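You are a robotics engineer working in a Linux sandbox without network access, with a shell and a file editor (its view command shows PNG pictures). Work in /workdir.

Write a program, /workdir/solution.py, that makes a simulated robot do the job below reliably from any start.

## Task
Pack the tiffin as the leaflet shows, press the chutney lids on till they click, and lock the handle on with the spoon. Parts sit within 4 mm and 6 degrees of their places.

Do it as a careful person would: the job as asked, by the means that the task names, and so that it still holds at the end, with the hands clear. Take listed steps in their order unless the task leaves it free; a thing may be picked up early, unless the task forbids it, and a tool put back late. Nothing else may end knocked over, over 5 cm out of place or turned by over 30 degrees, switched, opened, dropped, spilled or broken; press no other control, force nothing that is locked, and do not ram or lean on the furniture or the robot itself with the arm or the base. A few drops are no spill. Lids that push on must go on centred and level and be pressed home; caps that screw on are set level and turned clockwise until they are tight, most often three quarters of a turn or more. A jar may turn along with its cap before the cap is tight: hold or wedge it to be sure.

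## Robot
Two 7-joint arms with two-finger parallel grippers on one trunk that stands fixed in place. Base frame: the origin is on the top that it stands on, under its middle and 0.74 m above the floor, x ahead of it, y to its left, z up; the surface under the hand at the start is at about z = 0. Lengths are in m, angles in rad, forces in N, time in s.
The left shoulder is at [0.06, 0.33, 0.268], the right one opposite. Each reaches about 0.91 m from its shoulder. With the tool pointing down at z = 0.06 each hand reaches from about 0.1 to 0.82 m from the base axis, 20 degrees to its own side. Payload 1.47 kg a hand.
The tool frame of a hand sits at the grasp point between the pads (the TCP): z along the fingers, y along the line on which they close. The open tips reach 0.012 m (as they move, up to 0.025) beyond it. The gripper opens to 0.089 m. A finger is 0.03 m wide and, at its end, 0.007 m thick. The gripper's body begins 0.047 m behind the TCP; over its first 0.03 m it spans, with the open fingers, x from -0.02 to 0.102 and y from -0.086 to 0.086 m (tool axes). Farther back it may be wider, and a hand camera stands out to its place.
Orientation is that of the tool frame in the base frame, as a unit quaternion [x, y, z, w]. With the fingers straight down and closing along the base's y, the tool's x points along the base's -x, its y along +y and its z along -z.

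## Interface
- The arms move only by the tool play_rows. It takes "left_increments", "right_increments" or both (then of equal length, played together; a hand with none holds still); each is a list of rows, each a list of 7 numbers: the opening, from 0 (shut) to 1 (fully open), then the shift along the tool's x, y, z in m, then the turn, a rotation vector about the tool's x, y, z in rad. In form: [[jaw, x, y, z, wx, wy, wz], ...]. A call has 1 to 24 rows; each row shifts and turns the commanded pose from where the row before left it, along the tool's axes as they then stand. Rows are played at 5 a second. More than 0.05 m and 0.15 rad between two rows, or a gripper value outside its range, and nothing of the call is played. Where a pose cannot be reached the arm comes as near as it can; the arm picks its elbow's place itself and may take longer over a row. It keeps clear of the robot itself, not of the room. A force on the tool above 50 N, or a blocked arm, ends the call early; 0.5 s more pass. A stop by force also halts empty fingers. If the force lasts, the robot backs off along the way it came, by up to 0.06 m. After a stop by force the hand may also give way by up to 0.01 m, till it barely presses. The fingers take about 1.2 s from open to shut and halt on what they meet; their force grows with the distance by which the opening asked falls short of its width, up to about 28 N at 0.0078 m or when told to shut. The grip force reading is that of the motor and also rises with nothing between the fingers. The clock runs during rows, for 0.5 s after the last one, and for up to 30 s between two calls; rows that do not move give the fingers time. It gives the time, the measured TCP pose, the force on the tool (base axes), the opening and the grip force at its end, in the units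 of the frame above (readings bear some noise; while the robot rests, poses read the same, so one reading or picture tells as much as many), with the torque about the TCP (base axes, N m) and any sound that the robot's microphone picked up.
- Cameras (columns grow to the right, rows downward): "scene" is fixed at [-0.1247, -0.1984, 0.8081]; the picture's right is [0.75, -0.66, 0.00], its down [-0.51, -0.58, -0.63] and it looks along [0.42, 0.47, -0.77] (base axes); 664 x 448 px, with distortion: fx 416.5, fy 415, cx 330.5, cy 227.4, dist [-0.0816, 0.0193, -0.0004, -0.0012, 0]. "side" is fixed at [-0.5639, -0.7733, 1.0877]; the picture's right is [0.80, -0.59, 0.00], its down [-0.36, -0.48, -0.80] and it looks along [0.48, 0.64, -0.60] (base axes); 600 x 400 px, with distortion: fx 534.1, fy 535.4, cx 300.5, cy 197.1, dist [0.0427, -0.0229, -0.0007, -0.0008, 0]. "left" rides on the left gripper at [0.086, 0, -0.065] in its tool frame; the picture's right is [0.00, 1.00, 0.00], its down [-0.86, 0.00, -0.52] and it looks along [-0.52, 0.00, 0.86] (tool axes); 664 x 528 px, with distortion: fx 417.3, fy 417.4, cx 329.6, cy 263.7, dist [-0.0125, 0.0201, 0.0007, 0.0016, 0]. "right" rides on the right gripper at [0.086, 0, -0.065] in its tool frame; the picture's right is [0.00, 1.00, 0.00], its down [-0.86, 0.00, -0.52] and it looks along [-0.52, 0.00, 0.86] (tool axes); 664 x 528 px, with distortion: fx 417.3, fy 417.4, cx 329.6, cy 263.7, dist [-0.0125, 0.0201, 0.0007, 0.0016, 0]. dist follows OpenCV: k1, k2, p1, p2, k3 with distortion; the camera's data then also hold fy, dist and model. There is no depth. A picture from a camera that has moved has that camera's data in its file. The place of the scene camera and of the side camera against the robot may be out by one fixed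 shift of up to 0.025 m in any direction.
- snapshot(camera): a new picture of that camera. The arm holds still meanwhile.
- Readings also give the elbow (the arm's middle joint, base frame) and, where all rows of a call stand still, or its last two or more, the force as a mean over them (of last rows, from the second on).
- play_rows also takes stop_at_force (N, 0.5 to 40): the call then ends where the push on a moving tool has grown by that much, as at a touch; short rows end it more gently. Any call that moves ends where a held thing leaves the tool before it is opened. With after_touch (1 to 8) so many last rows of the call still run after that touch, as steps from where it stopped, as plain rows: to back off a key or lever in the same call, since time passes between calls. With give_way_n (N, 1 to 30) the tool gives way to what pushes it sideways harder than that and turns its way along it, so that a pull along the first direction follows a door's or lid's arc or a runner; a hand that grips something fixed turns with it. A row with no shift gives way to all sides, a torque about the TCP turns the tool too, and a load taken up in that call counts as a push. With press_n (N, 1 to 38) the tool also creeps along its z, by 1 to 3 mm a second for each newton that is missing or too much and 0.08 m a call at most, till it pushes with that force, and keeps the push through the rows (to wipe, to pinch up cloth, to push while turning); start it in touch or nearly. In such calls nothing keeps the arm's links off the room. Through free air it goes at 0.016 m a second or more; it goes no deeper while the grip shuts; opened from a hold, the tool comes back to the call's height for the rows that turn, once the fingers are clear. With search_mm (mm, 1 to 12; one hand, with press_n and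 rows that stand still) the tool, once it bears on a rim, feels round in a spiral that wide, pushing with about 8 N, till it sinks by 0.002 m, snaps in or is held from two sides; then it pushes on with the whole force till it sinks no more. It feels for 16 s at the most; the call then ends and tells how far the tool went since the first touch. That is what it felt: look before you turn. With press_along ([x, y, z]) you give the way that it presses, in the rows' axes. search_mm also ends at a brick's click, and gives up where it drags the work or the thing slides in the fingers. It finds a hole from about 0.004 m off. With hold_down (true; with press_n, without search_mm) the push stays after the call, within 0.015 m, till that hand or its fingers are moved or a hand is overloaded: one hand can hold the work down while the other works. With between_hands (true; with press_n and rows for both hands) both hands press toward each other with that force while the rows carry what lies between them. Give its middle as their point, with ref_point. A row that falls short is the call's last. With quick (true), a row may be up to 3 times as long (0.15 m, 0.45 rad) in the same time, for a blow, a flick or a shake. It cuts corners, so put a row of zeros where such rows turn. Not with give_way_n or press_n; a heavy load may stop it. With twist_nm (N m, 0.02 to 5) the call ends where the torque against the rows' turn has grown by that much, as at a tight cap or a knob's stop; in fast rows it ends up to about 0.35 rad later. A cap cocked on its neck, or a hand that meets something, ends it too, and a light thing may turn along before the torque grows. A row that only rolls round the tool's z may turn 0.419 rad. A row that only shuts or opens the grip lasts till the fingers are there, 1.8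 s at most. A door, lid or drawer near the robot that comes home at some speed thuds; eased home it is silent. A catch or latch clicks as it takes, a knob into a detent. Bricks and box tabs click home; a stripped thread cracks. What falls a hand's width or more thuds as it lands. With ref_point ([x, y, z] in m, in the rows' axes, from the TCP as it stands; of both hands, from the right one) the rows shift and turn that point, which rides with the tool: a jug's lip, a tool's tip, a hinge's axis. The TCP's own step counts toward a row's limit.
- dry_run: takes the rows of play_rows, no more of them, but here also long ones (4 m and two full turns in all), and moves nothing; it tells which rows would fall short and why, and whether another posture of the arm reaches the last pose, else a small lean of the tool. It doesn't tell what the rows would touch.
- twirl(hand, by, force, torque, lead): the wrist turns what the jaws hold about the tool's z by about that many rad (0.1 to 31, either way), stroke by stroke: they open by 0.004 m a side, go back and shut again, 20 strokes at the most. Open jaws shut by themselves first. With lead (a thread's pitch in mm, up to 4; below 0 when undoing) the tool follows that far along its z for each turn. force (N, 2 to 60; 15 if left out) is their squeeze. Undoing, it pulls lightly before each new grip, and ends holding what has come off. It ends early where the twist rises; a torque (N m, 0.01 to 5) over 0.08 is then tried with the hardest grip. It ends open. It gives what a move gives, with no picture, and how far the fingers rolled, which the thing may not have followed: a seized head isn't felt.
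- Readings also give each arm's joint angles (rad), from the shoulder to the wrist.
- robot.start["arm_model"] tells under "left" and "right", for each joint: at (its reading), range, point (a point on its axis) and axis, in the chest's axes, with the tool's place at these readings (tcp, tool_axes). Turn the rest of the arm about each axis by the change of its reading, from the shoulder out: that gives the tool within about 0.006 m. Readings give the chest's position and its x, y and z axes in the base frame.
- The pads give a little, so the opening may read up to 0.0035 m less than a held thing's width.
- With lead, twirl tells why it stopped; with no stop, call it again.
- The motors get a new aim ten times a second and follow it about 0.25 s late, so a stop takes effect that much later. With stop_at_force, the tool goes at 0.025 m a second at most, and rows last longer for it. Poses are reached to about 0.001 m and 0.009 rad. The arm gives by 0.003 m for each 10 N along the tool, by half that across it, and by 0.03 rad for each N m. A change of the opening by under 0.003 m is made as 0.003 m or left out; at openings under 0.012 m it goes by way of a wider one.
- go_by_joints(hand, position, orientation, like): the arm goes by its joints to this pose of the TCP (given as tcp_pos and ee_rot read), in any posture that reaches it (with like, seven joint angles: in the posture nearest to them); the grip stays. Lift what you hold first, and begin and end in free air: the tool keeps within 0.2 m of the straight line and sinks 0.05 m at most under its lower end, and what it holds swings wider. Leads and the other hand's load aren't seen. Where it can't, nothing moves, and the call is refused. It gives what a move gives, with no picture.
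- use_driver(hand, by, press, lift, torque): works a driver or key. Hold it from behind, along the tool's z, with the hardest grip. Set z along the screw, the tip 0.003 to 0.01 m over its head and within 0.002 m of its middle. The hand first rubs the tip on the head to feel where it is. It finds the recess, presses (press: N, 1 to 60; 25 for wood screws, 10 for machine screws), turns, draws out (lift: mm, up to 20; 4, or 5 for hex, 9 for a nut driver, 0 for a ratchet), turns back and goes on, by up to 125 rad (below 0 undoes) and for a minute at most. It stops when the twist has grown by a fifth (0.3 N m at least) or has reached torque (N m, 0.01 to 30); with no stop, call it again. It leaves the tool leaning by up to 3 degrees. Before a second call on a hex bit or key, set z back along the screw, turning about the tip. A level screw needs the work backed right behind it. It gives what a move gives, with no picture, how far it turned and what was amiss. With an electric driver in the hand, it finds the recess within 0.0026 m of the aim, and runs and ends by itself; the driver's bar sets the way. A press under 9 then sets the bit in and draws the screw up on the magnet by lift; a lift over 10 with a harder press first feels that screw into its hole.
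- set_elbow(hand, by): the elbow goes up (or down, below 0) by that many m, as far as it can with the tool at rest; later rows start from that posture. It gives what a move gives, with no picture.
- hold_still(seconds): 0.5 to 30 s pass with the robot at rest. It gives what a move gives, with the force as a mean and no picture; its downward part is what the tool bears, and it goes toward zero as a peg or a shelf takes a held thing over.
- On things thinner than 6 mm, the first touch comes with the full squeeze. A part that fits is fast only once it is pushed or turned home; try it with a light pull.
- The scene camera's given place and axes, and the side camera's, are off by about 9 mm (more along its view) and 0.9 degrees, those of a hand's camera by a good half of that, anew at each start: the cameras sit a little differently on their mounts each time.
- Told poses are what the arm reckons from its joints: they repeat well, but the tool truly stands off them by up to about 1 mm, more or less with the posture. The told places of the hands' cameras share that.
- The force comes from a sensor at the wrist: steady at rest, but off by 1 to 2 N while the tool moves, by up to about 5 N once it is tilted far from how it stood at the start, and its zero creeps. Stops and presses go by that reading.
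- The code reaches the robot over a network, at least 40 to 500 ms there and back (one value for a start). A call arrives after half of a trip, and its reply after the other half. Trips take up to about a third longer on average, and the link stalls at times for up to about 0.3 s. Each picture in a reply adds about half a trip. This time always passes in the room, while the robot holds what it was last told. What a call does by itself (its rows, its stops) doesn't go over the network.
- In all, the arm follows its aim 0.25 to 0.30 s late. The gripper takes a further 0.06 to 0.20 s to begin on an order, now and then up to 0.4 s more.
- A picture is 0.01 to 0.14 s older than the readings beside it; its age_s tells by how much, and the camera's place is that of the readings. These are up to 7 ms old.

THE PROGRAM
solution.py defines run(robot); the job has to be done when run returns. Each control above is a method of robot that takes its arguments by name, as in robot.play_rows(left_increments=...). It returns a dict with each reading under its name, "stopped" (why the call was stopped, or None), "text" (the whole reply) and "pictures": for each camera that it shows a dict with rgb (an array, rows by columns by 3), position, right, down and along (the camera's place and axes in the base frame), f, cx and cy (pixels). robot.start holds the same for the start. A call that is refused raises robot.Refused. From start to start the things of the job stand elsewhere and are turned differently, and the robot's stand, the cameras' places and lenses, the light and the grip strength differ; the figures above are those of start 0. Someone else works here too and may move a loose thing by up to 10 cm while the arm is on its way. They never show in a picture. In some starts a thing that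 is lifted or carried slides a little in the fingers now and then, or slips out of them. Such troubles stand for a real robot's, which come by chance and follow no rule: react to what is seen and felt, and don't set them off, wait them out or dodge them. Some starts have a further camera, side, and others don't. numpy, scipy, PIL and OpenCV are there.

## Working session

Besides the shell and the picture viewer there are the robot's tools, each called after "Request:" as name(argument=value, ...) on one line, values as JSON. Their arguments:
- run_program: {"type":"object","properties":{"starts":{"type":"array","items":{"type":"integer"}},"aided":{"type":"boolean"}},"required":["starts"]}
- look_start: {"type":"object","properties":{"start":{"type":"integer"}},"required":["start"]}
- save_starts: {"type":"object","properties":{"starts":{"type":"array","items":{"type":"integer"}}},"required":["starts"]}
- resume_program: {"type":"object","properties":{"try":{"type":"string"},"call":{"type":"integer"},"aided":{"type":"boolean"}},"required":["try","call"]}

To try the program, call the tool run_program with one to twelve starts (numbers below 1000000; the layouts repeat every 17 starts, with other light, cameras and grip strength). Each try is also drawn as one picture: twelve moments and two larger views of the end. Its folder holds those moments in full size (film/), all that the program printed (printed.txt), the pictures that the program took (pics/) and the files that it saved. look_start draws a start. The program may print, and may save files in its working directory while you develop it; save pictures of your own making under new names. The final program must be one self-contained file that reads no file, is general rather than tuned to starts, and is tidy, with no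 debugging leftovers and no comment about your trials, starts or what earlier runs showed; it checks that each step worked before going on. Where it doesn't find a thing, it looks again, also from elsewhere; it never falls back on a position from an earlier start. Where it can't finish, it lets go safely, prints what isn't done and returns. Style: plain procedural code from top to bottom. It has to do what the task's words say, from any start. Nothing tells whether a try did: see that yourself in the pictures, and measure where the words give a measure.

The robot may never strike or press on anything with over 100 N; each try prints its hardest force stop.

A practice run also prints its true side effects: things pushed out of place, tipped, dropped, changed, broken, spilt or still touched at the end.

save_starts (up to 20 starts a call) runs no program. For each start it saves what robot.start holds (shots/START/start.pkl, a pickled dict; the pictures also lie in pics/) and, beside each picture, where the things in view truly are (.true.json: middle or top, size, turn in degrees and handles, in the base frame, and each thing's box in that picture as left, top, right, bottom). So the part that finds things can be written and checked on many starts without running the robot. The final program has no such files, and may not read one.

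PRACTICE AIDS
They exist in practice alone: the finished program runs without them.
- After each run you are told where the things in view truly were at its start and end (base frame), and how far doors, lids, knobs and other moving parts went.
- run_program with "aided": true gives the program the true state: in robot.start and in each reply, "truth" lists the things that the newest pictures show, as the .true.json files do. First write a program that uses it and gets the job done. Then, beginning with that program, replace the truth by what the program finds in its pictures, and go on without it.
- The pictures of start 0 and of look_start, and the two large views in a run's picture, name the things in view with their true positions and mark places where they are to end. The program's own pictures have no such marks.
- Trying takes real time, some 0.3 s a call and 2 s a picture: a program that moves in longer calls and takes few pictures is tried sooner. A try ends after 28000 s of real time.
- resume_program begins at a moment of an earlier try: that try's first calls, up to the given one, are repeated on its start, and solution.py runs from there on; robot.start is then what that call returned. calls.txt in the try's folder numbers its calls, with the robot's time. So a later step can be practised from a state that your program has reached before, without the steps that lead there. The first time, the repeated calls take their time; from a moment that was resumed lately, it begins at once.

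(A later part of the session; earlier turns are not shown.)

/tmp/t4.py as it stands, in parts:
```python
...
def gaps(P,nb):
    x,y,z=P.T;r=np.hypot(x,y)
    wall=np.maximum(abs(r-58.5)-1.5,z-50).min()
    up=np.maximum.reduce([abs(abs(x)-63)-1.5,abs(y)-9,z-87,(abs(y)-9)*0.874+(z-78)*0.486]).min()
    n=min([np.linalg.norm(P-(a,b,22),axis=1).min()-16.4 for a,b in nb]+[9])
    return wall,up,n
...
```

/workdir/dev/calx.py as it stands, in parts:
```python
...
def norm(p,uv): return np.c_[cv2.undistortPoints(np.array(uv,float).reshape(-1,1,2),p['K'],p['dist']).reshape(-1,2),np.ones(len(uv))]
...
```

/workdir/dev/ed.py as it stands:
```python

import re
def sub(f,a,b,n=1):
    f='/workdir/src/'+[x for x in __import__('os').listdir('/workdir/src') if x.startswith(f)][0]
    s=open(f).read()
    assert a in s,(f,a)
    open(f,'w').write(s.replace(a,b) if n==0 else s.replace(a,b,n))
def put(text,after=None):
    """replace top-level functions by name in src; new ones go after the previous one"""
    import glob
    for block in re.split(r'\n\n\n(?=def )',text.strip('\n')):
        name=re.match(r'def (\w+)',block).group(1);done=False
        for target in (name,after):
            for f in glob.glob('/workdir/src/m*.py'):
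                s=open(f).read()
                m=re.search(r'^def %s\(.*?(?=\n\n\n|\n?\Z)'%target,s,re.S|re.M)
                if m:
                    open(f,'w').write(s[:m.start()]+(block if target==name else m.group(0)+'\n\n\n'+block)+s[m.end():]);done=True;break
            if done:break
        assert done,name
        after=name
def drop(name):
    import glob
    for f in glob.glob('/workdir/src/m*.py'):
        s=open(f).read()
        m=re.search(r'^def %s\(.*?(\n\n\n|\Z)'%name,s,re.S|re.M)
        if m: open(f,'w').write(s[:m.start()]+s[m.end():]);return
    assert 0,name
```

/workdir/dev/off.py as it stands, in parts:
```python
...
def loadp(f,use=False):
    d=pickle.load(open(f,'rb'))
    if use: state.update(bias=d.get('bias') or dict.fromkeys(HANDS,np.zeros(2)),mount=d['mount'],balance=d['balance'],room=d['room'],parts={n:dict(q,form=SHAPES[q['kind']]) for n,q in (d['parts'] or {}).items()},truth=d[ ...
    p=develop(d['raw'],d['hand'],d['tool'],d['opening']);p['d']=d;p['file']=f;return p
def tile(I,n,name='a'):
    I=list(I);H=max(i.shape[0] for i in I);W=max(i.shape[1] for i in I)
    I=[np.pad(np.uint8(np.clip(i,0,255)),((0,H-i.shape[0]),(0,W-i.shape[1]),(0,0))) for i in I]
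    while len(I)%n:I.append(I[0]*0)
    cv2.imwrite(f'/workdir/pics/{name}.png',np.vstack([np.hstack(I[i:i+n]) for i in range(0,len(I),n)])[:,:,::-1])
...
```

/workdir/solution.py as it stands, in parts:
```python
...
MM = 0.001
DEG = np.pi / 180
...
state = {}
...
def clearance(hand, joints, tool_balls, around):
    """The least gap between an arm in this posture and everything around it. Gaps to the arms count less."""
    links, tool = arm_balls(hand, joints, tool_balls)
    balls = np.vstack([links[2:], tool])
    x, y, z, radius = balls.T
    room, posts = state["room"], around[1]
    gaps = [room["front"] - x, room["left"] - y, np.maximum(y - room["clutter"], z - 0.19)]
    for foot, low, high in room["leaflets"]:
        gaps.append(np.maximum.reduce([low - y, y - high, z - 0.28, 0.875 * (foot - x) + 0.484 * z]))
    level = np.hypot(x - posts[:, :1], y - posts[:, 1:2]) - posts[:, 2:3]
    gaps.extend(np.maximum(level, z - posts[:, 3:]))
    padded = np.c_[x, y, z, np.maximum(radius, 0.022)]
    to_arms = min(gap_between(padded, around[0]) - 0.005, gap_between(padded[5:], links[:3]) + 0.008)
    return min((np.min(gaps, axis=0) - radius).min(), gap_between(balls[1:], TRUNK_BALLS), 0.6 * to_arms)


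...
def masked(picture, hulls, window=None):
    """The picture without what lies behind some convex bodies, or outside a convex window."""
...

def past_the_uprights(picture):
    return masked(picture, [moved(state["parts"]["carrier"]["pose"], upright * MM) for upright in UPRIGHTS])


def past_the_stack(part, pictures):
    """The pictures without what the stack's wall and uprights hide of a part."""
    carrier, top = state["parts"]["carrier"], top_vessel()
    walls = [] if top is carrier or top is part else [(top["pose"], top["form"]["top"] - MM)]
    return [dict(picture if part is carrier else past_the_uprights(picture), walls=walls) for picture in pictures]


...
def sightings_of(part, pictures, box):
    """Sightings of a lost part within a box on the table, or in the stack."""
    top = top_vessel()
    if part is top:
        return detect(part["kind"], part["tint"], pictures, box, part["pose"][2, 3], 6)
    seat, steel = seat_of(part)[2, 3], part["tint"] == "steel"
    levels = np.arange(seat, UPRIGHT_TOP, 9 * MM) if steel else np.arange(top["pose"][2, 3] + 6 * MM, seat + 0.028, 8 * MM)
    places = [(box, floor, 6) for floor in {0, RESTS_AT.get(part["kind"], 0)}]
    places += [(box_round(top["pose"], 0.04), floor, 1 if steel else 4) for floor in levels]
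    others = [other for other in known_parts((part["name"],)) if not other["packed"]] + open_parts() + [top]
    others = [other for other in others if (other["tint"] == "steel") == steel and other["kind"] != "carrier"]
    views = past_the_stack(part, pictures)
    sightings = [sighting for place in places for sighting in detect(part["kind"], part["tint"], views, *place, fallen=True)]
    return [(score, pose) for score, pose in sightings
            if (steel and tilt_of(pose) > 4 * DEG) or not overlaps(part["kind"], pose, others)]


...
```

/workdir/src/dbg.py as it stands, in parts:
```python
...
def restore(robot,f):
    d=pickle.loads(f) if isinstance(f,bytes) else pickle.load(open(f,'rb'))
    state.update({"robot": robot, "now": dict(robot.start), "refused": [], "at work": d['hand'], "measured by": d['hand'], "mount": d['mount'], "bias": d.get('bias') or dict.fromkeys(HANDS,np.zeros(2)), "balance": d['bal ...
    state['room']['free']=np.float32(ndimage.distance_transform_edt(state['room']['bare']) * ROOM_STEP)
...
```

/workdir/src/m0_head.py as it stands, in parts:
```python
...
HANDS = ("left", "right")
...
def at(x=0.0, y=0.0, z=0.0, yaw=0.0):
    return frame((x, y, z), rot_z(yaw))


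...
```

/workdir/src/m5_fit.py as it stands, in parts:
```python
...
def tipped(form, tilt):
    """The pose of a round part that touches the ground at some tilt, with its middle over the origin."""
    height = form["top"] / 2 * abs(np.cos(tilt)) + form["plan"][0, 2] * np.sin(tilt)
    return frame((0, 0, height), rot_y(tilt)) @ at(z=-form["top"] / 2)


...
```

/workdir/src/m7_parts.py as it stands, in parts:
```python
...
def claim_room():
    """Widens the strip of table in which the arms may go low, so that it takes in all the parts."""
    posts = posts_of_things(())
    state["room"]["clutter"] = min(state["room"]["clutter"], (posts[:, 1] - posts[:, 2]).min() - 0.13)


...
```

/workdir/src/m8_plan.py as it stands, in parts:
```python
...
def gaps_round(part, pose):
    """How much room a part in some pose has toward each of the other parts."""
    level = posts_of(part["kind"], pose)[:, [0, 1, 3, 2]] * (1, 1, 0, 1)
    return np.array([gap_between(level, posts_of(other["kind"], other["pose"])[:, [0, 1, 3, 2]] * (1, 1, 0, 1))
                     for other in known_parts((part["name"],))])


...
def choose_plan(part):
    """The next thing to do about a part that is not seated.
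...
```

```bash
cd /workdir; wc -l src/*.py; for d in runs/05[0-9]* runs/06*; do echo -n "$(basename $d):$(ls $d | wc -l) "; done; echo; cat dev/build.py; cat src/dbg.py; cat dev/lg.sh; cat dev/x_drop.py
```

```text
    73 src/dbg.py
   107 src/m0_head.py
   215 src/m1_arm.py
   110 src/m2_move.py
   188 src/m3_pics.py
    86 src/m4_shapes.py
   277 src/m5_fit.py
    71 src/m6_look.py
   133 src/m7_parts.py
   306 src/m8_plan.py
   633 src/m9_act.py
  2199 total
050_start46:164 050_start47:177 050_start49:123 050_start50:174 051_start46:4 052_start49:19 053_start49:64 054_start51:183 054_start52:219 054_start53:131 054_start54:176 054_start55:217 054_start56:183 055_start17:94 055_start22:80 055_start3:85 056_start57:177 056_start58:191 056_start59:171 056_start60:182 056_start61:311 056_start62:177 057_start60:144 057_start61:96 057_start63:140 057_start64:118 058_start65:0 058_start66:0 058_start67:0 058_start68:0 058_start69:0 058_start70:0 058_start71:0 058_start72:0 059_start73:0 059_start74:0 059_start75:0 059_start76:0 060_start74:0 061_start74:0 062_start69:0 063_start77:0 063_start78:0 063_start79:0 063_start80:0 064_start81:0 064_start82:0 064_start83:0 064_start84:0 064_start85:0 064_start86:0 064_start87:0 064_start88:0 
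import sys,glob,re
# usage: build.py [final] [extra files...]
final='final' in sys.argv
mods=sorted(glob.glob('/workdir/src/m*.py'))
txt=''.join(open(m).read() for m in mods)
if final:
    txt=''.join(l for l in txt.splitlines(True) if not l.rstrip().endswith('#DBG')).replace('.Refused as refusal:','.Refused:')
else:
    txt+=open('/workdir/src/dbg.py').read()
    for a in sys.argv[1:]:
        if a.endswith('.pkl'):
            import pickle,zlib
            d=pickle.load(open(a,'rb'));d.pop('raw');print('resume at call',d['calls'],d['tag']);txt+='import zlib\nSAVED=zlib.decompress(%r)\n'%zlib.compress(pickle.dumps(d))
        else: txt+=open(a).read()
open('/workdir/solution.py','w').write(txt)
print(len(txt.splitlines()),'lines')


import pickle,time
np.set_printoptions(precision=4,suppress=True,linewidth=200)
def note(*a,level=1):
    t=state['now'].get('time_s',0) if 'now' in state else 0
    if level<0 or state.get('offline'):print(f'[{t:.0f}]',*a)
    if not state.get('offline'):
        with open('log.txt','a') as f:print(f'[{t:.1f}]',['!','',' '][max(level,0)],*a,file=f)
def keep(raw,reply,hand,tag=''):
    n=state['count']=state.get('count',-1)+1
    state['truth']=reply.get('truth')
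    pickle.dump(dict(raw=raw,truth=reply.get('truth'),hand=hand,opening=opening_now(hand),tool=tool_now(hand),aim=state['aim'][hand],joints={h:joints_now(h) for h in HANDS},tag=tag,mount=state['mount'],bias=state['bias'],balance=state['balance'],room=state.get('room'),parts={n:{k:v for k,v in q.items() if k!='form'} for n,q in state.get('parts',{}).items()},calls=state.get('calls'),jaw=state.get('jaw'),parked=state.get('parked'),aims=state['aim']),open(f'p{n:03d}.pkl','wb'))
    note('picture',n,hand,tag,level=2)
KNOWN=('every row','time_s','left_','right_','chest','head pan','left joints allow','right joints allow')
def odd_lines(name,reply):
    state['calls']=state.get('calls',0)+1
    state['truth']=reply.get('truth') or state.get('truth')
    for o in reply.get('truth') or []:
        if o['name'].startswith(('tiffin carrier','mint','tomato')):
            c=np.array(o['centre']);k=state.setdefault('last',{});d=c-k.setdefault(o['name'],c)
            if np.abs(d).max()>0.0015:
                k[o['name']]=c
                if abs(d[2])<0.002 and c[2]<0.1:note('SHOVED',o['name'],(d*1000).round(),name)
    for l in reply.get('text','').splitlines():
        if l.strip() and not l.startswith(KNOWN) and name!='snapshot':note('said',name,l[:300])
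TRUE_NAME={'carrier':'tiffin carrier','two-part tin':'two-part','four-part tin':'four-part','cover':'shallow','handle':'carrying','spoon':'locking','roll':'cheela roll','laddu':'laddu','lid':'chutney pot lid'}
def truth_of(part,pose):
    n=TRUE_NAME.get(part['kind']) or {'red':'tomato','green':'mint'}[part['tint']]
    T=[o for o in state.get('truth') or [] if o['name'].startswith(n)]
    return min(T,key=lambda o:np.linalg.norm(np.array(o['centre'])-moved(pose,(0,0,o['size'][2]/2))),default=None)
def off_truth(part,pose):
    o=truth_of(part,pose)
    if o is None:return None
    per=part['form']['period']/DEG
    d=(moved(inverse(pose),o['centre'])-(0,0,o['size'][2]/2))*1000
    if abs(d).max()>45 and part['name']=='red lid':return None
    return f"{d.round(1)} y{((o['yaw']-yaw_of(pose)/DEG+per/2)%per-per/2) if per else 0:.1f} t{o['tilt']}/{tilt_of(pose)/DEG:.0f}"
def true_in_carrier(part):
    c=state['parts']['carrier'];o=truth_of(c,c['pose'])
    if o is None:return None
    if part['name']=='red lid' and part['packed']:part=state['parts']['red pot']
    y=yaw_of(c['pose'])/DEG;T=at(*o['centre'][:2],0,(y+(o['yaw']-y+90)%180-90)*DEG);q=part;P=np.eye(4)
    while q is not c:P=q['place']@P;q=state['parts'][q['host']]
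    return off_truth(part,T@P)
def restore(robot,f):
    d=pickle.loads(f) if isinstance(f,bytes) else pickle.load(open(f,'rb'))
    state.update({"robot": robot, "now": dict(robot.start), "refused": [], "at work": d['hand'], "measured by": d['hand'], "mount": d['mount'], "bias": d.get('bias') or dict.fromkeys(HANDS,np.zeros(2)), "balance": d['balance'],"jaw": {h:v*(FULL_OPEN if max(d['jaw'].values())>0.09 else 1) for h,v in d['jaw'].items()}, "heard": [], "chance": np.random.default_rng(0),'aim':d['aims'],'room':d['room'],'parked':d['parked'],'truth':d['truth'],'calls':d['calls'],'parts':{n:dict({'fast':q.get('clicked') or q.get('home') or q['kind']!='lid','lost':False,'tries':0,'misses':0},**{k:v for k,v in q.items() if k!='play'},form=SHAPES[q['kind']]) for n,q in d['parts'].items()}})
    state['room']['free']=np.float32(ndimage.distance_transform_edt(state['room']['bare']) * ROOM_STEP)
def final_check():
    T=(call('snapshot',camera='scene').get('truth') or [])
    state['truth']=T;c=state['parts']['carrier'];o=truth_of(c,c['pose'])
    if o is None:return
    y=yaw_of(c['pose'])/DEG;C=at(*o['centre'][:2],0,(y+(o['yaw']-y+90)%180-90)*DEG);out=[]
    for part in list(state['parts'].values())[1:]:
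        q=part;P=np.eye(4)
        while q is not c:P=q['place']@P;q=state['parts'][q['host']]
        o=truth_of(part,C@P)
        if o is None or part['name']=='red lid':continue
        d=(moved(inverse(C@P),o['centre'])-(0,0,o['size'][2]/2))*1000;per=part['form']['period']/DEG
        w=((o['yaw']-yaw_of(C)/DEG+90)%180-90) if per else 0
        out.append(f"{part['name'].split()[-1][:3]}{np.linalg.norm(d):.1f}"+(f"/y{w:.0f}" if abs(w)>2.5 else '')+(f"/t{o['tilt']}" if o['tilt']>2 else ''))
    print('END',' '.join(out))
def summary():
    final_check()
    L=open('log.txt').read()
    print({k:L.count(k) for k in ('refused','FAILED','search','leant','left the tool','fall short','thud','SHOVED','lowered',' plan ') if k in L})
if 'run' in globals():
    real_run=run
    def run(robot):
        try:real_run(robot)
        except StopIteration:pass
        summary()
#!/bin/bash
# lg.sh run_start t0 t1 [exclude-pattern]
awk -v a=$2 -v b=$3 '{t=substr($1,2)+0; if(t>=a&&t<=b)print}' /workdir/runs/$1/log.txt | grep -v "${4:- go \| picture \|found\| glide \[}" | sed -e 's/the force on the tool changed by as much as was asked; the commanded pose now lies on the row.s line, as far along as the tool got/FORCE/' -e 's/  */ /g' | cut -c1-230

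real_deliver=deliver;real_glide=glide;real_pack=pack
class Dropped(Exception):pass
def let_fall(plan,speed=0):
    hand=plan['hand'];way=state['aim'][hand][:3,:3].T@(speed*state['dir'])
    o=plan['width']+(8 if plan['width']>.01 else 4)*MM
    call('play_rows',**{hand+'_increments':[[o/FULL_OPEN,*way,0,0,0]]*4})
    state['aim'][hand]=tool_now(hand);state['slipped at']=tool_now(hand);state['jaw'][hand]=o
    if tool_now(hand)[2,3]<.2:real_glide(hand,raised(state['aim'][hand],.03))
    set_jaw(hand,plan['tight'])
def deliver(part,plan):
    global glide
    done=state.setdefault('dropped',set())
    if part['name'] in done or plan['spot'] is not None:return real_deliver(part,plan)
    done.add(part['name']);rng=state.setdefault('rng',np.random.default_rng(int(part['pose'][0,3]*1e5)));hand=plan['hand']
    state["slipped at"], part["packed"], plan["held"] = None, False, plan["gripped"]
    d=(seat_of(part)-part['pose'])[:3,3]*(1,1,0);state['dir']=d/np.linalg.norm(d)
    glide(hand, raised(state["aim"][hand], 6 * MM));take_stock(part,plan)
    rise_to(hand, height_of(hand, plan["over_part"]))
    if rng.random()<0.55 or part['kind']=='spoon':
        R=plan['route'];u=rng.uniform(0.05,0.95)*(len(R)-1);i=int(u)
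        for j in R[1:i+1]+[R[i]+(R[i+1]-R[i])*(u-i)]:go_to_posture(hand,j)
        how='on the way';let_fall(plan,0.012)
    else:
        for j in plan['route'][1:]:travel(hand,j,part['name'],plan['laden'])
        top=(state["aim"][hand] - tool_over_seat(part, plan, 0))[2, 3]
        glide(hand,tool_over_seat(part,plan,top));take_aim(part,plan);glide(hand,tool_over_seat(part,plan,top))
        h=rng.uniform(0.5,1)*top;glide(hand,tool_over_seat(part,plan,h),1.5*MM,2.2);how=f'{h*1000:.0f} over seat';let_fall(plan)
    call('hold_still',seconds=2);state['truth']=call('snapshot',camera='scene').get('truth')
    P=at(*(state['slipped at']@plan['held'])[:2,3],0.05);o=truth_of(part,P)
    note('DROP',part['name'],how,P[:2,3].round(3),o and (o['centre'],o['tilt']),level=-1)
    return False
def pack(part):
    if part['name'] not in state['parts']:return True
    if real_pack(part):return True
    note('UNRECOVERED',part['name'],level=-1)
    if part['tint']=='steel':return False
    for n in [n for n,q in state['parts'].items() if q is part or q['host']==part['name']]:del state['parts'][n]
    return True
def settle():return True
```

```bash
cd /workdir; cat src/m0_head.py src/m2_move.py src/m4_shapes.py
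```

```text
"""Packs the cheela tiffin as its leaflet shows and locks the handle on with the spoon.

Poses are 4 x 4 matrices in the base frame. A part's frame sits in the middle of its
underside. The carrier's x axis runs through its two uprights, toward the spoon's bowl.
"""
import itertools

import cv2
import numpy as np
from numpy.linalg import inv as inverse
from scipy import ndimage
from scipy.optimize import least_squares
from scipy.spatial.transform import Rotation

HANDS = ("left", "right")
OTHER = {"left": "right", "right": "left"}
FULL_OPEN = 0.0888
MM = 0.001
DEG = np.pi / 180
STILL = [[0.0] * 6] * 3

# In the leaflet's order: name, kind, tint, the part that it goes onto, and its place on that in mm.
LEAFLET = (
    ("carrier", "carrier", "steel", "carrier", (0, 0, 0)),
    ("lower tin", "two-part tin", "steel", "carrier", (0, 0, 4)),
    ("first roll", "roll", "yellow", "lower tin", (0, 19, 6)),
    ("second roll", "roll", "yellow", "lower tin", (0, -19, 6)),
    ("middle tin", "two-part tin", "steel", "carrier", (0, 0, 48)),
    ("red pot", "pot", "red", "middle tin", (0, 28.5, 6)),
    ("green pot", "pot", "green", "middle tin", (0, -28.5, 6)),
    ("red lid", "lid", "red", "red pot", (0, 0, 21)),
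    ("green lid", "lid", "green", "green pot", (0, 0, 21)),
    ("upper tin", "four-part tin", "steel", "carrier", (0, 0, 92)),
    ("first laddu", "laddu", "orange", "upper tin", (22, 22, 6)),
    ("second laddu", "laddu", "orange", "upper tin", (-22, -22, 6)),
    ("third laddu", "laddu", "orange", "upper tin", (-22, 22, 6)),
    ("fourth laddu", "laddu", "orange", "upper tin", (22, -22, 6)),
    ("cover", "cover", "steel", "carrier", (0, 0, 136)),
    ("handle", "handle", "steel", "carrier", (0, 0, 154)),
    ("spoon", "spoon", "steel", "carrier", (15.7, 0, 157.6)),
)
RESTS_AT = {"roll": 4 * MM, "laddu": 4 * MM, "spoon": 16 * MM}
FOOD = ("roll", "laddu")
CUPS = ("pot", "lid")
VESSELS = ("two-part tin", "four-part tin", "cover")
THREADED = VESSELS + ("handle",)
UPRIGHT_TOP = 179 * MM
TOLERANCE = 4 * MM

state = {}


# ---------------------------------------------------------------- poses

def rot_y(angle):
    c, s = np.cos(angle), np.sin(angle)
    return np.array([[c, 0, s], [0, 1, 0], [-s, 0, c]])


def rot_z(angle):
    c, s = np.cos(angle), np.sin(angle)
    return np.array([[c, -s, 0], [s, c, 0], [0, 0, 1]])


def frame(position, axes):
    result = np.eye(4)
    result[:3, :3], result[:3, 3] = axes, position
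    return result


def at(x=0.0, y=0.0, z=0.0, yaw=0.0):
    return frame((x, y, z), rot_z(yaw))


def twist(six):
    """The pose given by a shift and a rotation vector."""
    return frame(six[:3], Rotation.from_rotvec(six[3:]).as_matrix())


def untwist(pose):
    return np.r_[pose[:3, 3], Rotation.from_matrix(pose[:3, :3]).as_rotvec()]


def moved(pose, points):
    return np.asarray(points) @ pose[:3, :3].T + pose[:3, 3]


def raised(pose, height):
    return at(z=height) @ pose


def yaw_of(pose):
    return np.arctan2(pose[1, 0], pose[0, 0])


def tilt_of(pose):
    return np.arccos(np.clip(pose[2, 2], -1, 1))


def apart(first, second):
    """Level distance between two poses."""
    return np.linalg.norm(first[:2, 3] - second[:2, 3])


def tool_down(x=0.0, y=0.0, z=0.0, heading=0.0, pitch=0.0):
    """A tool pose with the fingers down. The camera looks along heading; pitch swings the fingers that way."""
    return frame((x, y, z), rot_z(heading) @ rot_y(np.pi - pitch))


# ---------------------------------------------------------------- moving

def call(name, **arguments):
    reply = getattr(state["robot"], name)(**arguments)
    state["now"].update(reply)
    state["heard"] += [line for line in reply["text"].splitlines() if line.startswith("heard")]
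    if "left the tool" in (reply["stopped"] or ""):
        state["slipped at"] = tool_now(state["at work"])
    odd_lines(name, reply)  #DBG
    return reply


def joints_now(hand):
    return np.array(state["now"][hand + "_joint angles"], float)


def tool_now(hand):
    now = state["now"]
    return frame(now[hand + "_tcp_pos"], Rotation.from_quat(now[hand + "_ee_rot"]).as_matrix())


def opening_now(hand):
    return float(state["now"][hand + "_grip_width"])


def force_now(hand):
    return np.array(state["now"][hand + "_ft_force"], float)


def shortfall(hand):
    """By how much the tool stands off its aim."""
    return (state["aim"][hand] - tool_now(hand))[:3, 3]


def play_steps(hand, rows, openings=None, **more):
    """Plays rows and keeps count of the commanded pose; False if the call was stopped."""
    openings = openings or [state["jaw"][hand]] * len(rows)
    increments = [[opening / FULL_OPEN, *row] for opening, row in zip(openings, rows)]
    stopped = call("play_rows", **{hand + "_increments": increments}, **more)["stopped"]
    for row in rows:
        state["aim"][hand] = state["aim"][hand] @ twist(row)
    if stopped:
        state["aim"][hand] = tool_now(hand)
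    return not stopped


def set_jaw(hand, opening, beyond=0.0):
    """Sets the opening. Fingers that shut a little beyond it and ease back come to rest more quietly on soft food."""
    if state["jaw"][hand] != opening:
        state["jaw"][hand] = opening
        if not play_steps(hand, STILL, [opening - beyond, opening, opening]):
            call("hold_still", seconds=2)
            play_steps(hand, STILL)


def urge(hand, way, count=1, **more):
    """Moves the aim a short way in so many rows, whatever the tool bears against; False if that is stopped."""
    return play_steps(hand, [[*state["aim"][hand][:3, :3].T @ way / count, 0.0, 0.0, 0.0]] * count, **more)


def glide(hand, goal, step=5 * MM, stop=8.0):
    """Moves the tool straight to a pose in rows of about that step; False if a push of stop newtons ends it early."""
    free = force_now(hand)
    for _ in range(12):
        start = state["aim"][hand]
        whole = untwist(inverse(start) @ goal)
        count = int(max(np.linalg.norm(whole[:3]) / step, np.linalg.norm(whole[3:]) / 0.04 + 1))
        poses = [start @ twist(whole * share) for share in np.linspace(0, 1, count + 1)[:25]]
        if not play_steps(hand, [untwist(inverse(a) @ b).tolist() for a, b in zip(poses, poses[1:])], stop_at_force=stop):
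            note("glide stop", ((tool_now(hand) - goal)[:3, 3] * 1000).round(1), force_now(hand))  #DBG
            if "row's line" in state["now"]["stopped"]:
                gone = moved(inverse(start), tool_now(hand)[:3, 3])
                state["aim"][hand] = start @ twist(whole * (gone @ whole[:3]) / (whole[:3] @ whole[:3]))
            return False
        lag = (tool_now(hand) - poses[-1])[:3, 3]
        if np.linalg.norm(lag) > 1.9 * MM and np.linalg.norm(force_now(hand) - free) < 1.5:
            note("REBASE", (lag * 1000).round(1))  #DBG
            state["aim"][hand] = at(*lag) @ poses[-1]
        elif count <= 24:
            note("glide", (goal[:3, 3] * 1000).round(1), (untwist(inverse(goal) @ tool_now(hand)) * 1000).round(1), force_now(hand), opening_now(hand), level=2)  #DBG
            return True
    return False


def go_to_posture(hand, joints):
    tool = joint_frames(hand, joints)[7]
    try:
        reply = call("go_by_joints", hand=hand, position=tool[:3, 3].tolist(), like=joints.tolist(),
                     orientation=Rotation.from_matrix(tool[:3, :3]).as_quat().tolist())
    except state["robot"].Refused as refusal:
        note("refused", hand, joints, refusal)  #DBG
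        state["refused"].append((hand, joints))
        return False
    note("go", hand, joints.round(2), np.abs(joints_now(hand) - joints).max().round(3), reply["stopped"], level=0 if reply["stopped"] else 2)  #DBG
    state["aim"][hand] = tool_now(hand) if reply["stopped"] else tool
    return not reply["stopped"]


def travel(hand, goal, load=None, laden=None):
    """Takes the arm through free air to a posture. load names a held part; laden are balls that cover it and the hand."""
    tool_balls, around = laden if load else hand_balls(opening_now(hand)), surroundings(hand, (load,))
    level = load is not None and rides_level(state["parts"][load])
    for attempt in range(2):
        route = find_route(hand, joints_now(hand), goal, tool_balls, around, level, attempt > 0)
        note("route", hand, attempt, route and len(route), level=2 if route else 0)  #DBG
        if route and all(go_to_posture(hand, joints) for joints in route):
            return True
    return False


# ---------------------------------------------------------------- the shapes of the parts (drawn in mm)

def ring(radius, z, other_radius=None, x=0.0):
    angles = np.linspace(0, 2 * np.pi, 73)
    return np.c_[x + radius * np.cos(angles), (other_radius or radius) * np.sin(angles), np.full(73, float(z))]


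def oblong(x_from, x_to, y_from, y_to, z):
    return np.array([(x_from, y_from, z), (x_to, y_from, z), (x_to, y_to, z), (x_from, y_to, z), (x_from, y_from, z)])


def mirrored(line, signs=((1, 1), (-1, 1), (1, -1), (-1, -1))):
    return [np.array(line, float) * (x, y, 1) for x, y in signs]


def dotted(lines, gap):
    """Points along some lines, each with its line's direction: rows of x, y, z, dx, dy, dz."""
    rows = [np.zeros((0, 6))]
    for line in lines:
        line = np.array(line, float)
        steps = np.diff(line, axis=0)
        lengths = np.linalg.norm(steps, axis=1) + 1e-9
        ends = np.cumsum(lengths)
        count = max(1, round(ends[-1] / gap))
        along = (np.arange(count) + 0.5) * ends[-1] / count
        index = np.searchsorted(ends, along)
        ways = steps[index] / lengths[index, None]
        rows.append(np.c_[line[index + 1] - ways * (ends[index] - along)[:, None], ways])
    return np.vstack(rows)


def shape(level, plan, patch, edges=(), details=(), bodies=(), period=0.0):
    """A kind of part.

    level: the height of its plainest outline; plan: upright cylinders (x, y, radius, top) that cover it;
    patch: lines along which it shows its colour; edges and details: its sharp upper edges;
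    bodies: convex pieces that show as outlines; period: the turn after which it looks the same.
    """
    return {"level": level * MM, "top": plan[0][3] * MM, "plan": np.array(plan) * MM, "period": period,
            "patch": dotted([np.array(line) * MM for line in patch], 4 * MM)[:, :3],
            "edges": dotted([np.array(line) * MM for line in edges], 4 * MM),
            "details": dotted([np.array(line) * MM for line in details], 1.5 * MM),
            "bodies": [np.array(body) * MM for body in bodies]}


def tin_shape(height, dividers):
    ears = [line for y in (10.2, 12.2) for line in mirrored([(61, y, height - 3), (67.5, y, height - 3)])]
    return shape(height - 1, [(0, 0, 60, height), (57, 0, 15, height), (-57, 0, 15, height)], [ring(35, height)],
                 edges=[ring(57.4, height - 1), ring(60.2, height - 1)] + dividers, details=ears, period=np.pi)


DIVIDER = mirrored([(-52, 1, 24.5), (52, 1, 24.5)], ((1, 1), (1, -1)))
CROSS_DIVIDER = mirrored([(1, 4, 24.5), (1, 52, 24.5)])
CROSS_EDGES = dotted([line * MM for line in CROSS_DIVIDER], 3 * MM)
UPRIGHTS = mirrored([(x, y, z) for x in (61.5, 64.5)
                     for y, z in ((-9, 3), (-9, 170), (-4, 179), (4, 179), (9, 170), (9, 3))], ((1, 1), (-1, 1)))
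SHAPES = {
    "carrier": shape(4, [(0, 0, 66, 4)], [ring(40, 4)], edges=[ring(65, 3.5)[3:34], ring(65, 3.5)[39:70]],
                     details=mirrored(oblong(61.5, 64.5, -4, 4, 179), ((1, 1), (-1, 1))), bodies=UPRIGHTS, period=np.pi),
    "two-part tin": tin_shape(50, DIVIDER),
    "four-part tin": tin_shape(50, DIVIDER + CROSS_DIVIDER),
    "cover": tin_shape(18, []),
    "handle": shape(2.5, [(0, y, 16, 50) for y in (-28, -9, 9, 28)] + [(x, 0, 20, 3) for x in (-60, -30, 30, 60)],
                    mirrored([(35, 8, 2.5), (55, 8, 2.5)]),
                    edges=mirrored([(14, 16, 2.5), (71, 16, 2.5)]) + mirrored([(76, 0, 2.5), (76, 12, 2.5)])
                    + mirrored([(11, 19, 2.5), (11, 37, 2.5)]),
                    details=mirrored(oblong(60, 66, -10.3, 10.3, 2.5), ((1, 1), (-1, 1))), period=np.pi),
    "spoon": shape(2.5, [(x, 0, 8, 7) for x in range(-88, 50, 16)] + [(64, 0, 15, 7), (80, 0, 15, 7)],
                   [[(-80, 0, 2.5), (85, 0, 2.5)]],
                   edges=mirrored([(-88, 4.5, 2.5), (48, 4.5, 2.5)], ((1, 1), (1, -1))),
                   details=[ring(22, 6.5, 14, 72), [(-88.5, 4.5, 2.5), (-94, 2, 2.5), (-94, -2, 2.5), (-88.5, -4.5, 2.5)]],
                   period=2 * np.pi),
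    "roll": shape(11, [(x, 0, 14, 22) for x in range(-30, 31, 10)], [oblong(-32, 32, -6, 6, 15)],
                  bodies=[np.vstack([ring(11, x, 14, 11)[:, ::-1] for x in (-42, 42)])], period=np.pi),
    "laddu": shape(14.5, [(0, 0, 17, 30)], [ring(9, 14.5)],
                   bodies=[np.vstack([ring(16.1 * np.cos(angle), 14.5 + 15 * np.sin(angle))[::2]
                                      for angle in np.linspace(-1.45, 1.45, 17)])]),
    "pot": shape(28, [(0, 0, 20, 28)], [ring(13, 28)], edges=[ring(20, 28)], details=[ring(18.4, 28)],
                 bodies=[np.vstack([ring(18.8, 0), ring(20, 28)])]),
    "lid": shape(9, [(0, 0, 23, 10)], [ring(15, 10)], edges=[ring(21.7, 10)],
                 bodies=[np.vstack([ring(22.7, 0), ring(22.8, 9), ring(21.7, 10)])]),
}
TINTS = {"steel": (0.345, 0.335, 0.045, 0.03), "yellow": (0.47, 0.363, 0.04, 0.022), "orange": (0.55, 0.33, 0.045, 0.03),
         "red": (0.62, 0.21, 0.09, 0.05), "green": (0.29, 0.47, 0.07, 0.07)}
```

```bash
cd /workdir; cp src/*.py src_bak8/; rm -rf runs/0[0-4]*_start*/p*.pkl; du -sh runs
cat > dev/lint.py <<'E'
import ast,re,builtins,symtable,collections
s=open('/workdir/solution.py').read();t=ast.parse(s)
names=collections.Counter(n.id for n in ast.walk(t) if isinstance(n,ast.Name) and isinstance(n.ctx,ast.Load))
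top=[n.name for n in t.body if isinstance(n,ast.FunctionDef)]+[x.id for n in t.body if isinstance(n,ast.Assign) for x in n.targets if isinstance(x,ast.Name)]
top+=[a.asname or a.name for n in t.body if isinstance(n,(ast.Import,ast.ImportFrom)) for a in n.names]
print('unused',[n for n in top if not names[n] and n!='run'],'twice',[n for n,c in collections.Counter(top).items() if c>1])
def walk(tb):
    for y in tb.get_symbols():
        if y.is_global() and y.is_referenced() and y.get_name() not in top and not hasattr(builtins,y.get_name()):print('undefined',tb.get_name(),y.get_name())
    for c in tb.get_children():walk(c)
walk(symtable.symtable(s,'s','exec'))
for f in t.body:
    if isinstance(f,ast.FunctionDef):
        L={n.id for n in ast.walk(f) if isinstance(n,ast.Name) and isinstance(n.ctx,ast.Load)}
        S={n.id for n in ast.walk(f) if isinstance(n,ast.Name) and isinstance(n.ctx,ast.Store)}|{a.arg for a in f.args.args}
        if S-L-{'_'}:print('unused local',f.name,S-L-{'_'})
print('long',[i+1 for i,l in enumerate(s.splitlines()) if len(l)>125],'debug',re.findall(r'DBG|note\(|truth|pickle|open\(',s))
E
cat > dev/judge.py <<'E'
import sys,numpy as np
# line: start cx cy yaw|kind x y;...  (mm, base frame); prints each part's offset from its nearest place in the carrier
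P={'t':[(0,0)],'r':[(0,19),(0,-19)],'p':[(0,28.5),(0,-28.5)],'l':[(a,b) for a in(22,-22) for b in(22,-22)],'s':[(15.7,0),(-15.7,0)]}
for l in sys.stdin:
    if '|' not in l:continue
    h,b=l.split('|');n,x,y,w=h.split();w=np.radians(float(w));R=np.array([[np.cos(w),np.sin(w)],[-np.sin(w),np.cos(w)]]);o=[]
    for it in b.split(';'):
        k,u,v=it.split();q=R@(float(u)-float(x),float(v)-float(y));o.append((k,np.linalg.norm(q-P[k],axis=1).min()))
    print(n,'worst %.1f'%max(d for _,d in o),' '.join('%s%.1f'%a for a in o))
E
python3 - <<'E'
exec(open('dev/ed.py').read())
sub('m1','''    gaps = [room["front"] - x, room["left"] - y, np.maximum(y - room["clutter"], z - 0.19)]
    for foot, low, high in room["leaflets"]:
        gaps.append(np.maximum.reduce([low - y, y - high, z - 0.28, 0.875 * (foot - x) + 0.484 * z]))
''','''    gaps = gaps_to_room(x, y, z) + [np.maximum(y - room["clutter"], z - 0.19)]
''')
put('''
def gaps_to_room(x, y, z):
    """How far some points keep from each wall and from each leaflet on its slanting stand."""
    room = state["room"]
    return [room["front"] - x, room["left"] - y] + [
        np.maximum.reduce([low - y, y - high, z - LEAFLET_TOP, (foot - x) * np.cos(LEAFLET_LEAN) + z * np.sin(LEAFLET_LEAN)])
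        for foot, low, high in room["leaflets"]]
''',after='surroundings')
sub('m0','TOLERANCE = 4 * MM\n','TOLERANCE = 4 * MM\nSTAND_TOP = 0.28\nSTAND_LEAN = 29 * DEG\n')
sub('m1','LEAFLET_TOP','STAND_TOP');sub('m1','LEAFLET_LEAN','STAND_LEAN',0)
put('''
def past_the_leaflets(picture):
    return masked(picture, [np.array([(foot + z * np.tan(STAND_LEAN), y, z) for y in sides for z in (0, STAND_TOP)])
                            for foot, *sides in state["room"]["leaflets"]])
''',after='past_the_uprights')
sub('m9','''    views = past_the_stack(part, pictures)
    sightings =''','''    views = past_the_stack(part, map(past_the_leaflets, pictures))
    sightings =''')
E
cat > dev/t_leaf.py <<'E'
exec(open('/workdir/dev/off.py').read())
I=[]
for run in ('056_start57','056_start58','056_start59','056_start61'):
    loadp(f'runs/{run}/p040.pkl',True);print(run,state['room']['leaflets'],state['room']['front'],state['room']['left'])
    P=[loadp(f'runs/{run}/p{n:03d}.pkl') for n in range(12,30)]
    P=sorted(P,key=lambda p:-(p['seen'].sum()*1.0-past_the_leaflets(p)['seen'].sum()))[:4]
    for p in P:
        im=p['raw'].copy();m=(p['seen']>0)&(past_the_leaflets(p)['seen']==0);im[m]=im[m]*(0.6,0.6,1.0)
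        I.append(cv2.resize(im,None,fx=.5,fy=.5)[::-1,::-1])
tile(I,4)
E
python3 dev/t_leaf.py
```

```text
5.7G	runs
056_start57 [(np.float64(0.548), np.float64(-0.904), np.float64(-0.5599999999999997)), (np.float64(0.548), np.float64(-0.21999999999999942), np.float64(0.252000000000001))] 0.74272 0.5120000000000012
056_start58 [(np.float64(0.544), np.float64(-0.904), np.float64(-0.5559999999999997)), (np.float64(0.544), np.float64(-0.1999999999999994), np.float64(0.240000000000001))] 0.74 0.5160000000000012
056_start59 [(np.float64(0.544), np.float64(-0.904), np.float64(-0.45999999999999963)), (np.float64(0.544), np.float64(-0.10399999999999932), np.float64(0.3400000000000011))] 0.732 0.5960000000000013
056_start61 [(np.float64(0.496), np.float64(-0.904), np.float64(-0.1959999999999994)), (np.float64(0.496), np.float64(0.15600000000000092), np.float64(0.5800000000000013))] 0.6880000000000001 0.8640000000000015
```

View /workdir/pics/a.png

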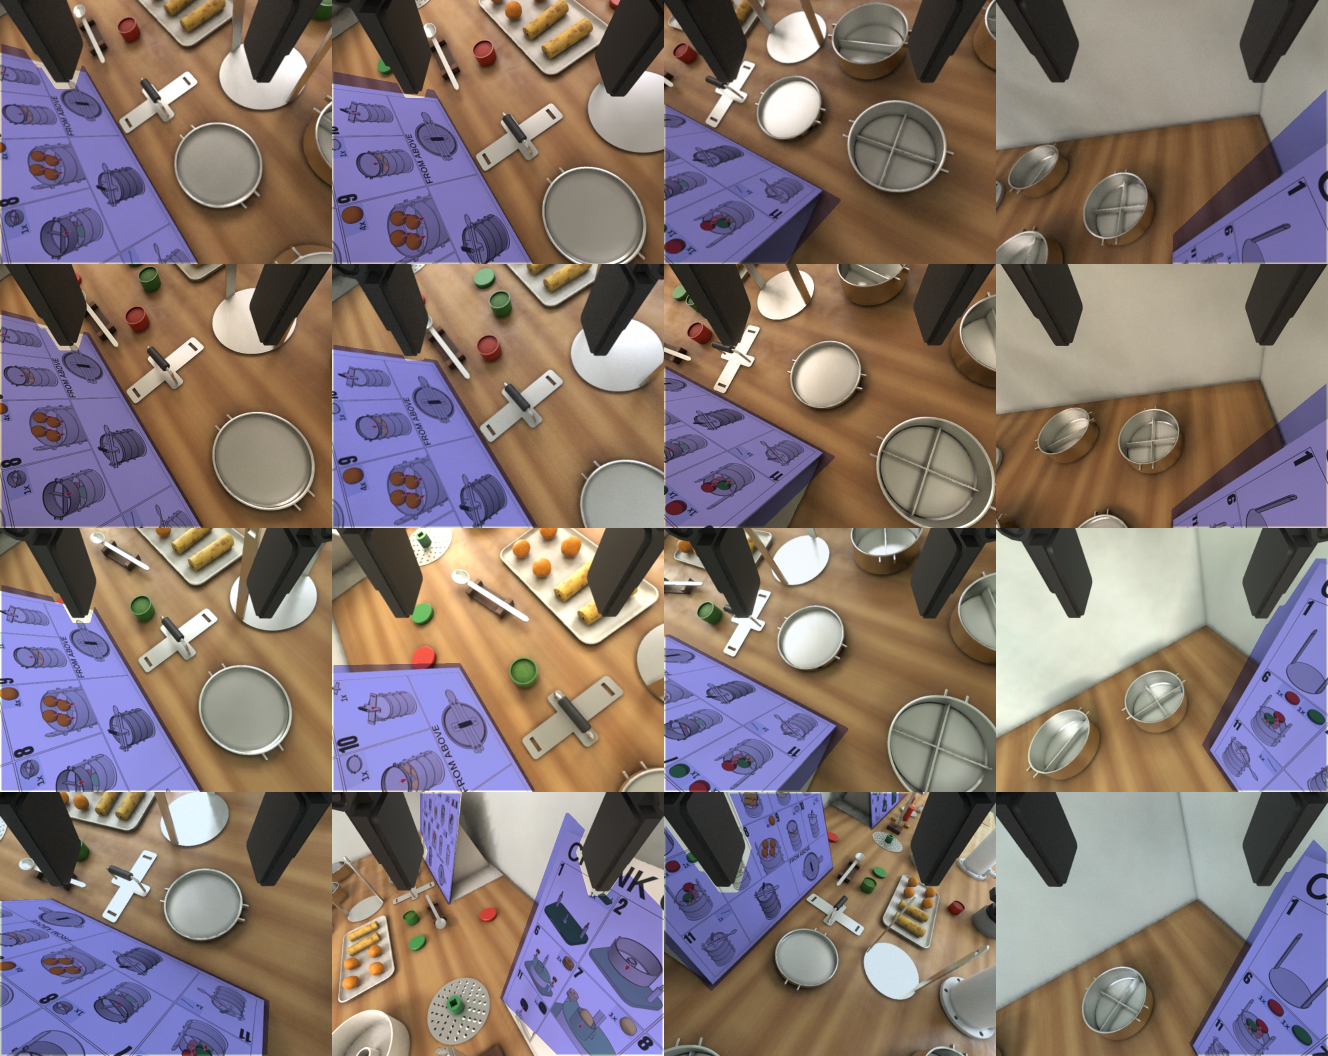

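```bash
cd /workdir; python3 - <<'E'
exec(open('dev/ed.py').read())
put('''
def past_the_leaflets(picture):
    faces = [[(foot + z * np.tan(STAND_LEAN), y, z) for y in (low + 0.012, high - 0.012) for z in (0, STAND_TOP)]
             for foot, low, high in state["room"]["leaflets"]]
    return masked(picture, np.array(faces))
''')
E
cat > dev/t_map2.py <<'E'
exec(open('/workdir/dev/off.py').read())
import time
class R:
    start=pickle.load(open('shots/0/start.pkl','rb'))
def load(f):
    restore(R,f);d=pickle.load(open(f,'rb'));state['now'].update({h+'_joint angles':d['joints'][h] for h in HANDS});state['offline']=True
def at_stage(run,tag):
    for l in open(f'runs/{run}/log.txt'):
        if 'picture' in l and tag in l:return load(f'runs/{run}/p%03d.pkl'%int(l.split('picture')[1].split()[0]))
if __name__=='__main__':
    run=sys.argv[1];at_stage(run,'pick red pot');room=state['room'];print(room['front'],room['left'],np.round(room['leaflets'],3))
    foot,low,high=room['leaflets'][-1];rng=np.random.default_rng(0)
    spots={'wall':(room['front']-.024,low-.15),'corner':(room['front']-.024,low-.04),'edge':(foot+.07,low-.03),'edge0':(foot+.03,low-.01),'foot':(foot-.018,low+.2),'lwall':(.4,room['left']-.024),'pole':(.1,0.0),'rfoot':(.15,-.33)}
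    for sn,xy in spots.items():
        out=[]
        for name,tilt in (('red pot',0),('red pot',90),('red pot',90),('red pot',90),('red pot',180),('red lid',0),('red lid',180),('first laddu',0)):
            at_stage(run,'pick '+name);part=state['parts'][name];part['pose']=at(*xy,0,rng.uniform(0,6.28))@tipped(part['form'],tilt*DEG);claim_room()
            if gaps_round(part,part['pose']).min()<0:out.append('occupied');break
            if name=='first laddu':
                for n in ('second','third','fourth'):del state['parts'][n+' laddu']
            t=time.time();p=choose_plan(part)
            out.append(f"{name[-3:]}{tilt}:"+('NONE' if p['cost']==np.inf else f"drag{(p['way']*1000).round()}" if 'low' in p else 'relay' if p['spot'] is not None else 'ok')+f"({time.time()-t:.0f}s)")
        print(sn,np.round(xy,2),*out,flush=True)
E
(timeout 560 python3 dev/t_map2.py 056_start59 > /tmp/a.txt 2>&1 &) ; timeout 560 python3 dev/t_map2.py 056_start61; sleep 3; cat /tmp/a.txt
```

```text
0.6880000000000001 0.8640000000000015 [[ 0.496 -0.904 -0.196]
 [ 0.496  0.156  0.58 ]]
wall [0.66 0.01] pot0:relay(9s) pot90:NONE(84s) pot90:relay(30s) pot90:relay(28s) pot180:relay(12s) lid0:relay(10s) lid180:relay(11s) ddu0:relay(9s)
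0.732 0.5960000000000013 [[ 0.544 -0.904 -0.46 ]
 [ 0.544 -0.104  0.34 ]]
wall [ 0.71 -0.25] pot0:relay(8s) pot90:NONE(73s) pot90:relay(39s) pot90:relay(37s) pot180:relay(13s) lid0:relay(9s) lid180:relay(7s) ddu0:relay(7s)
```

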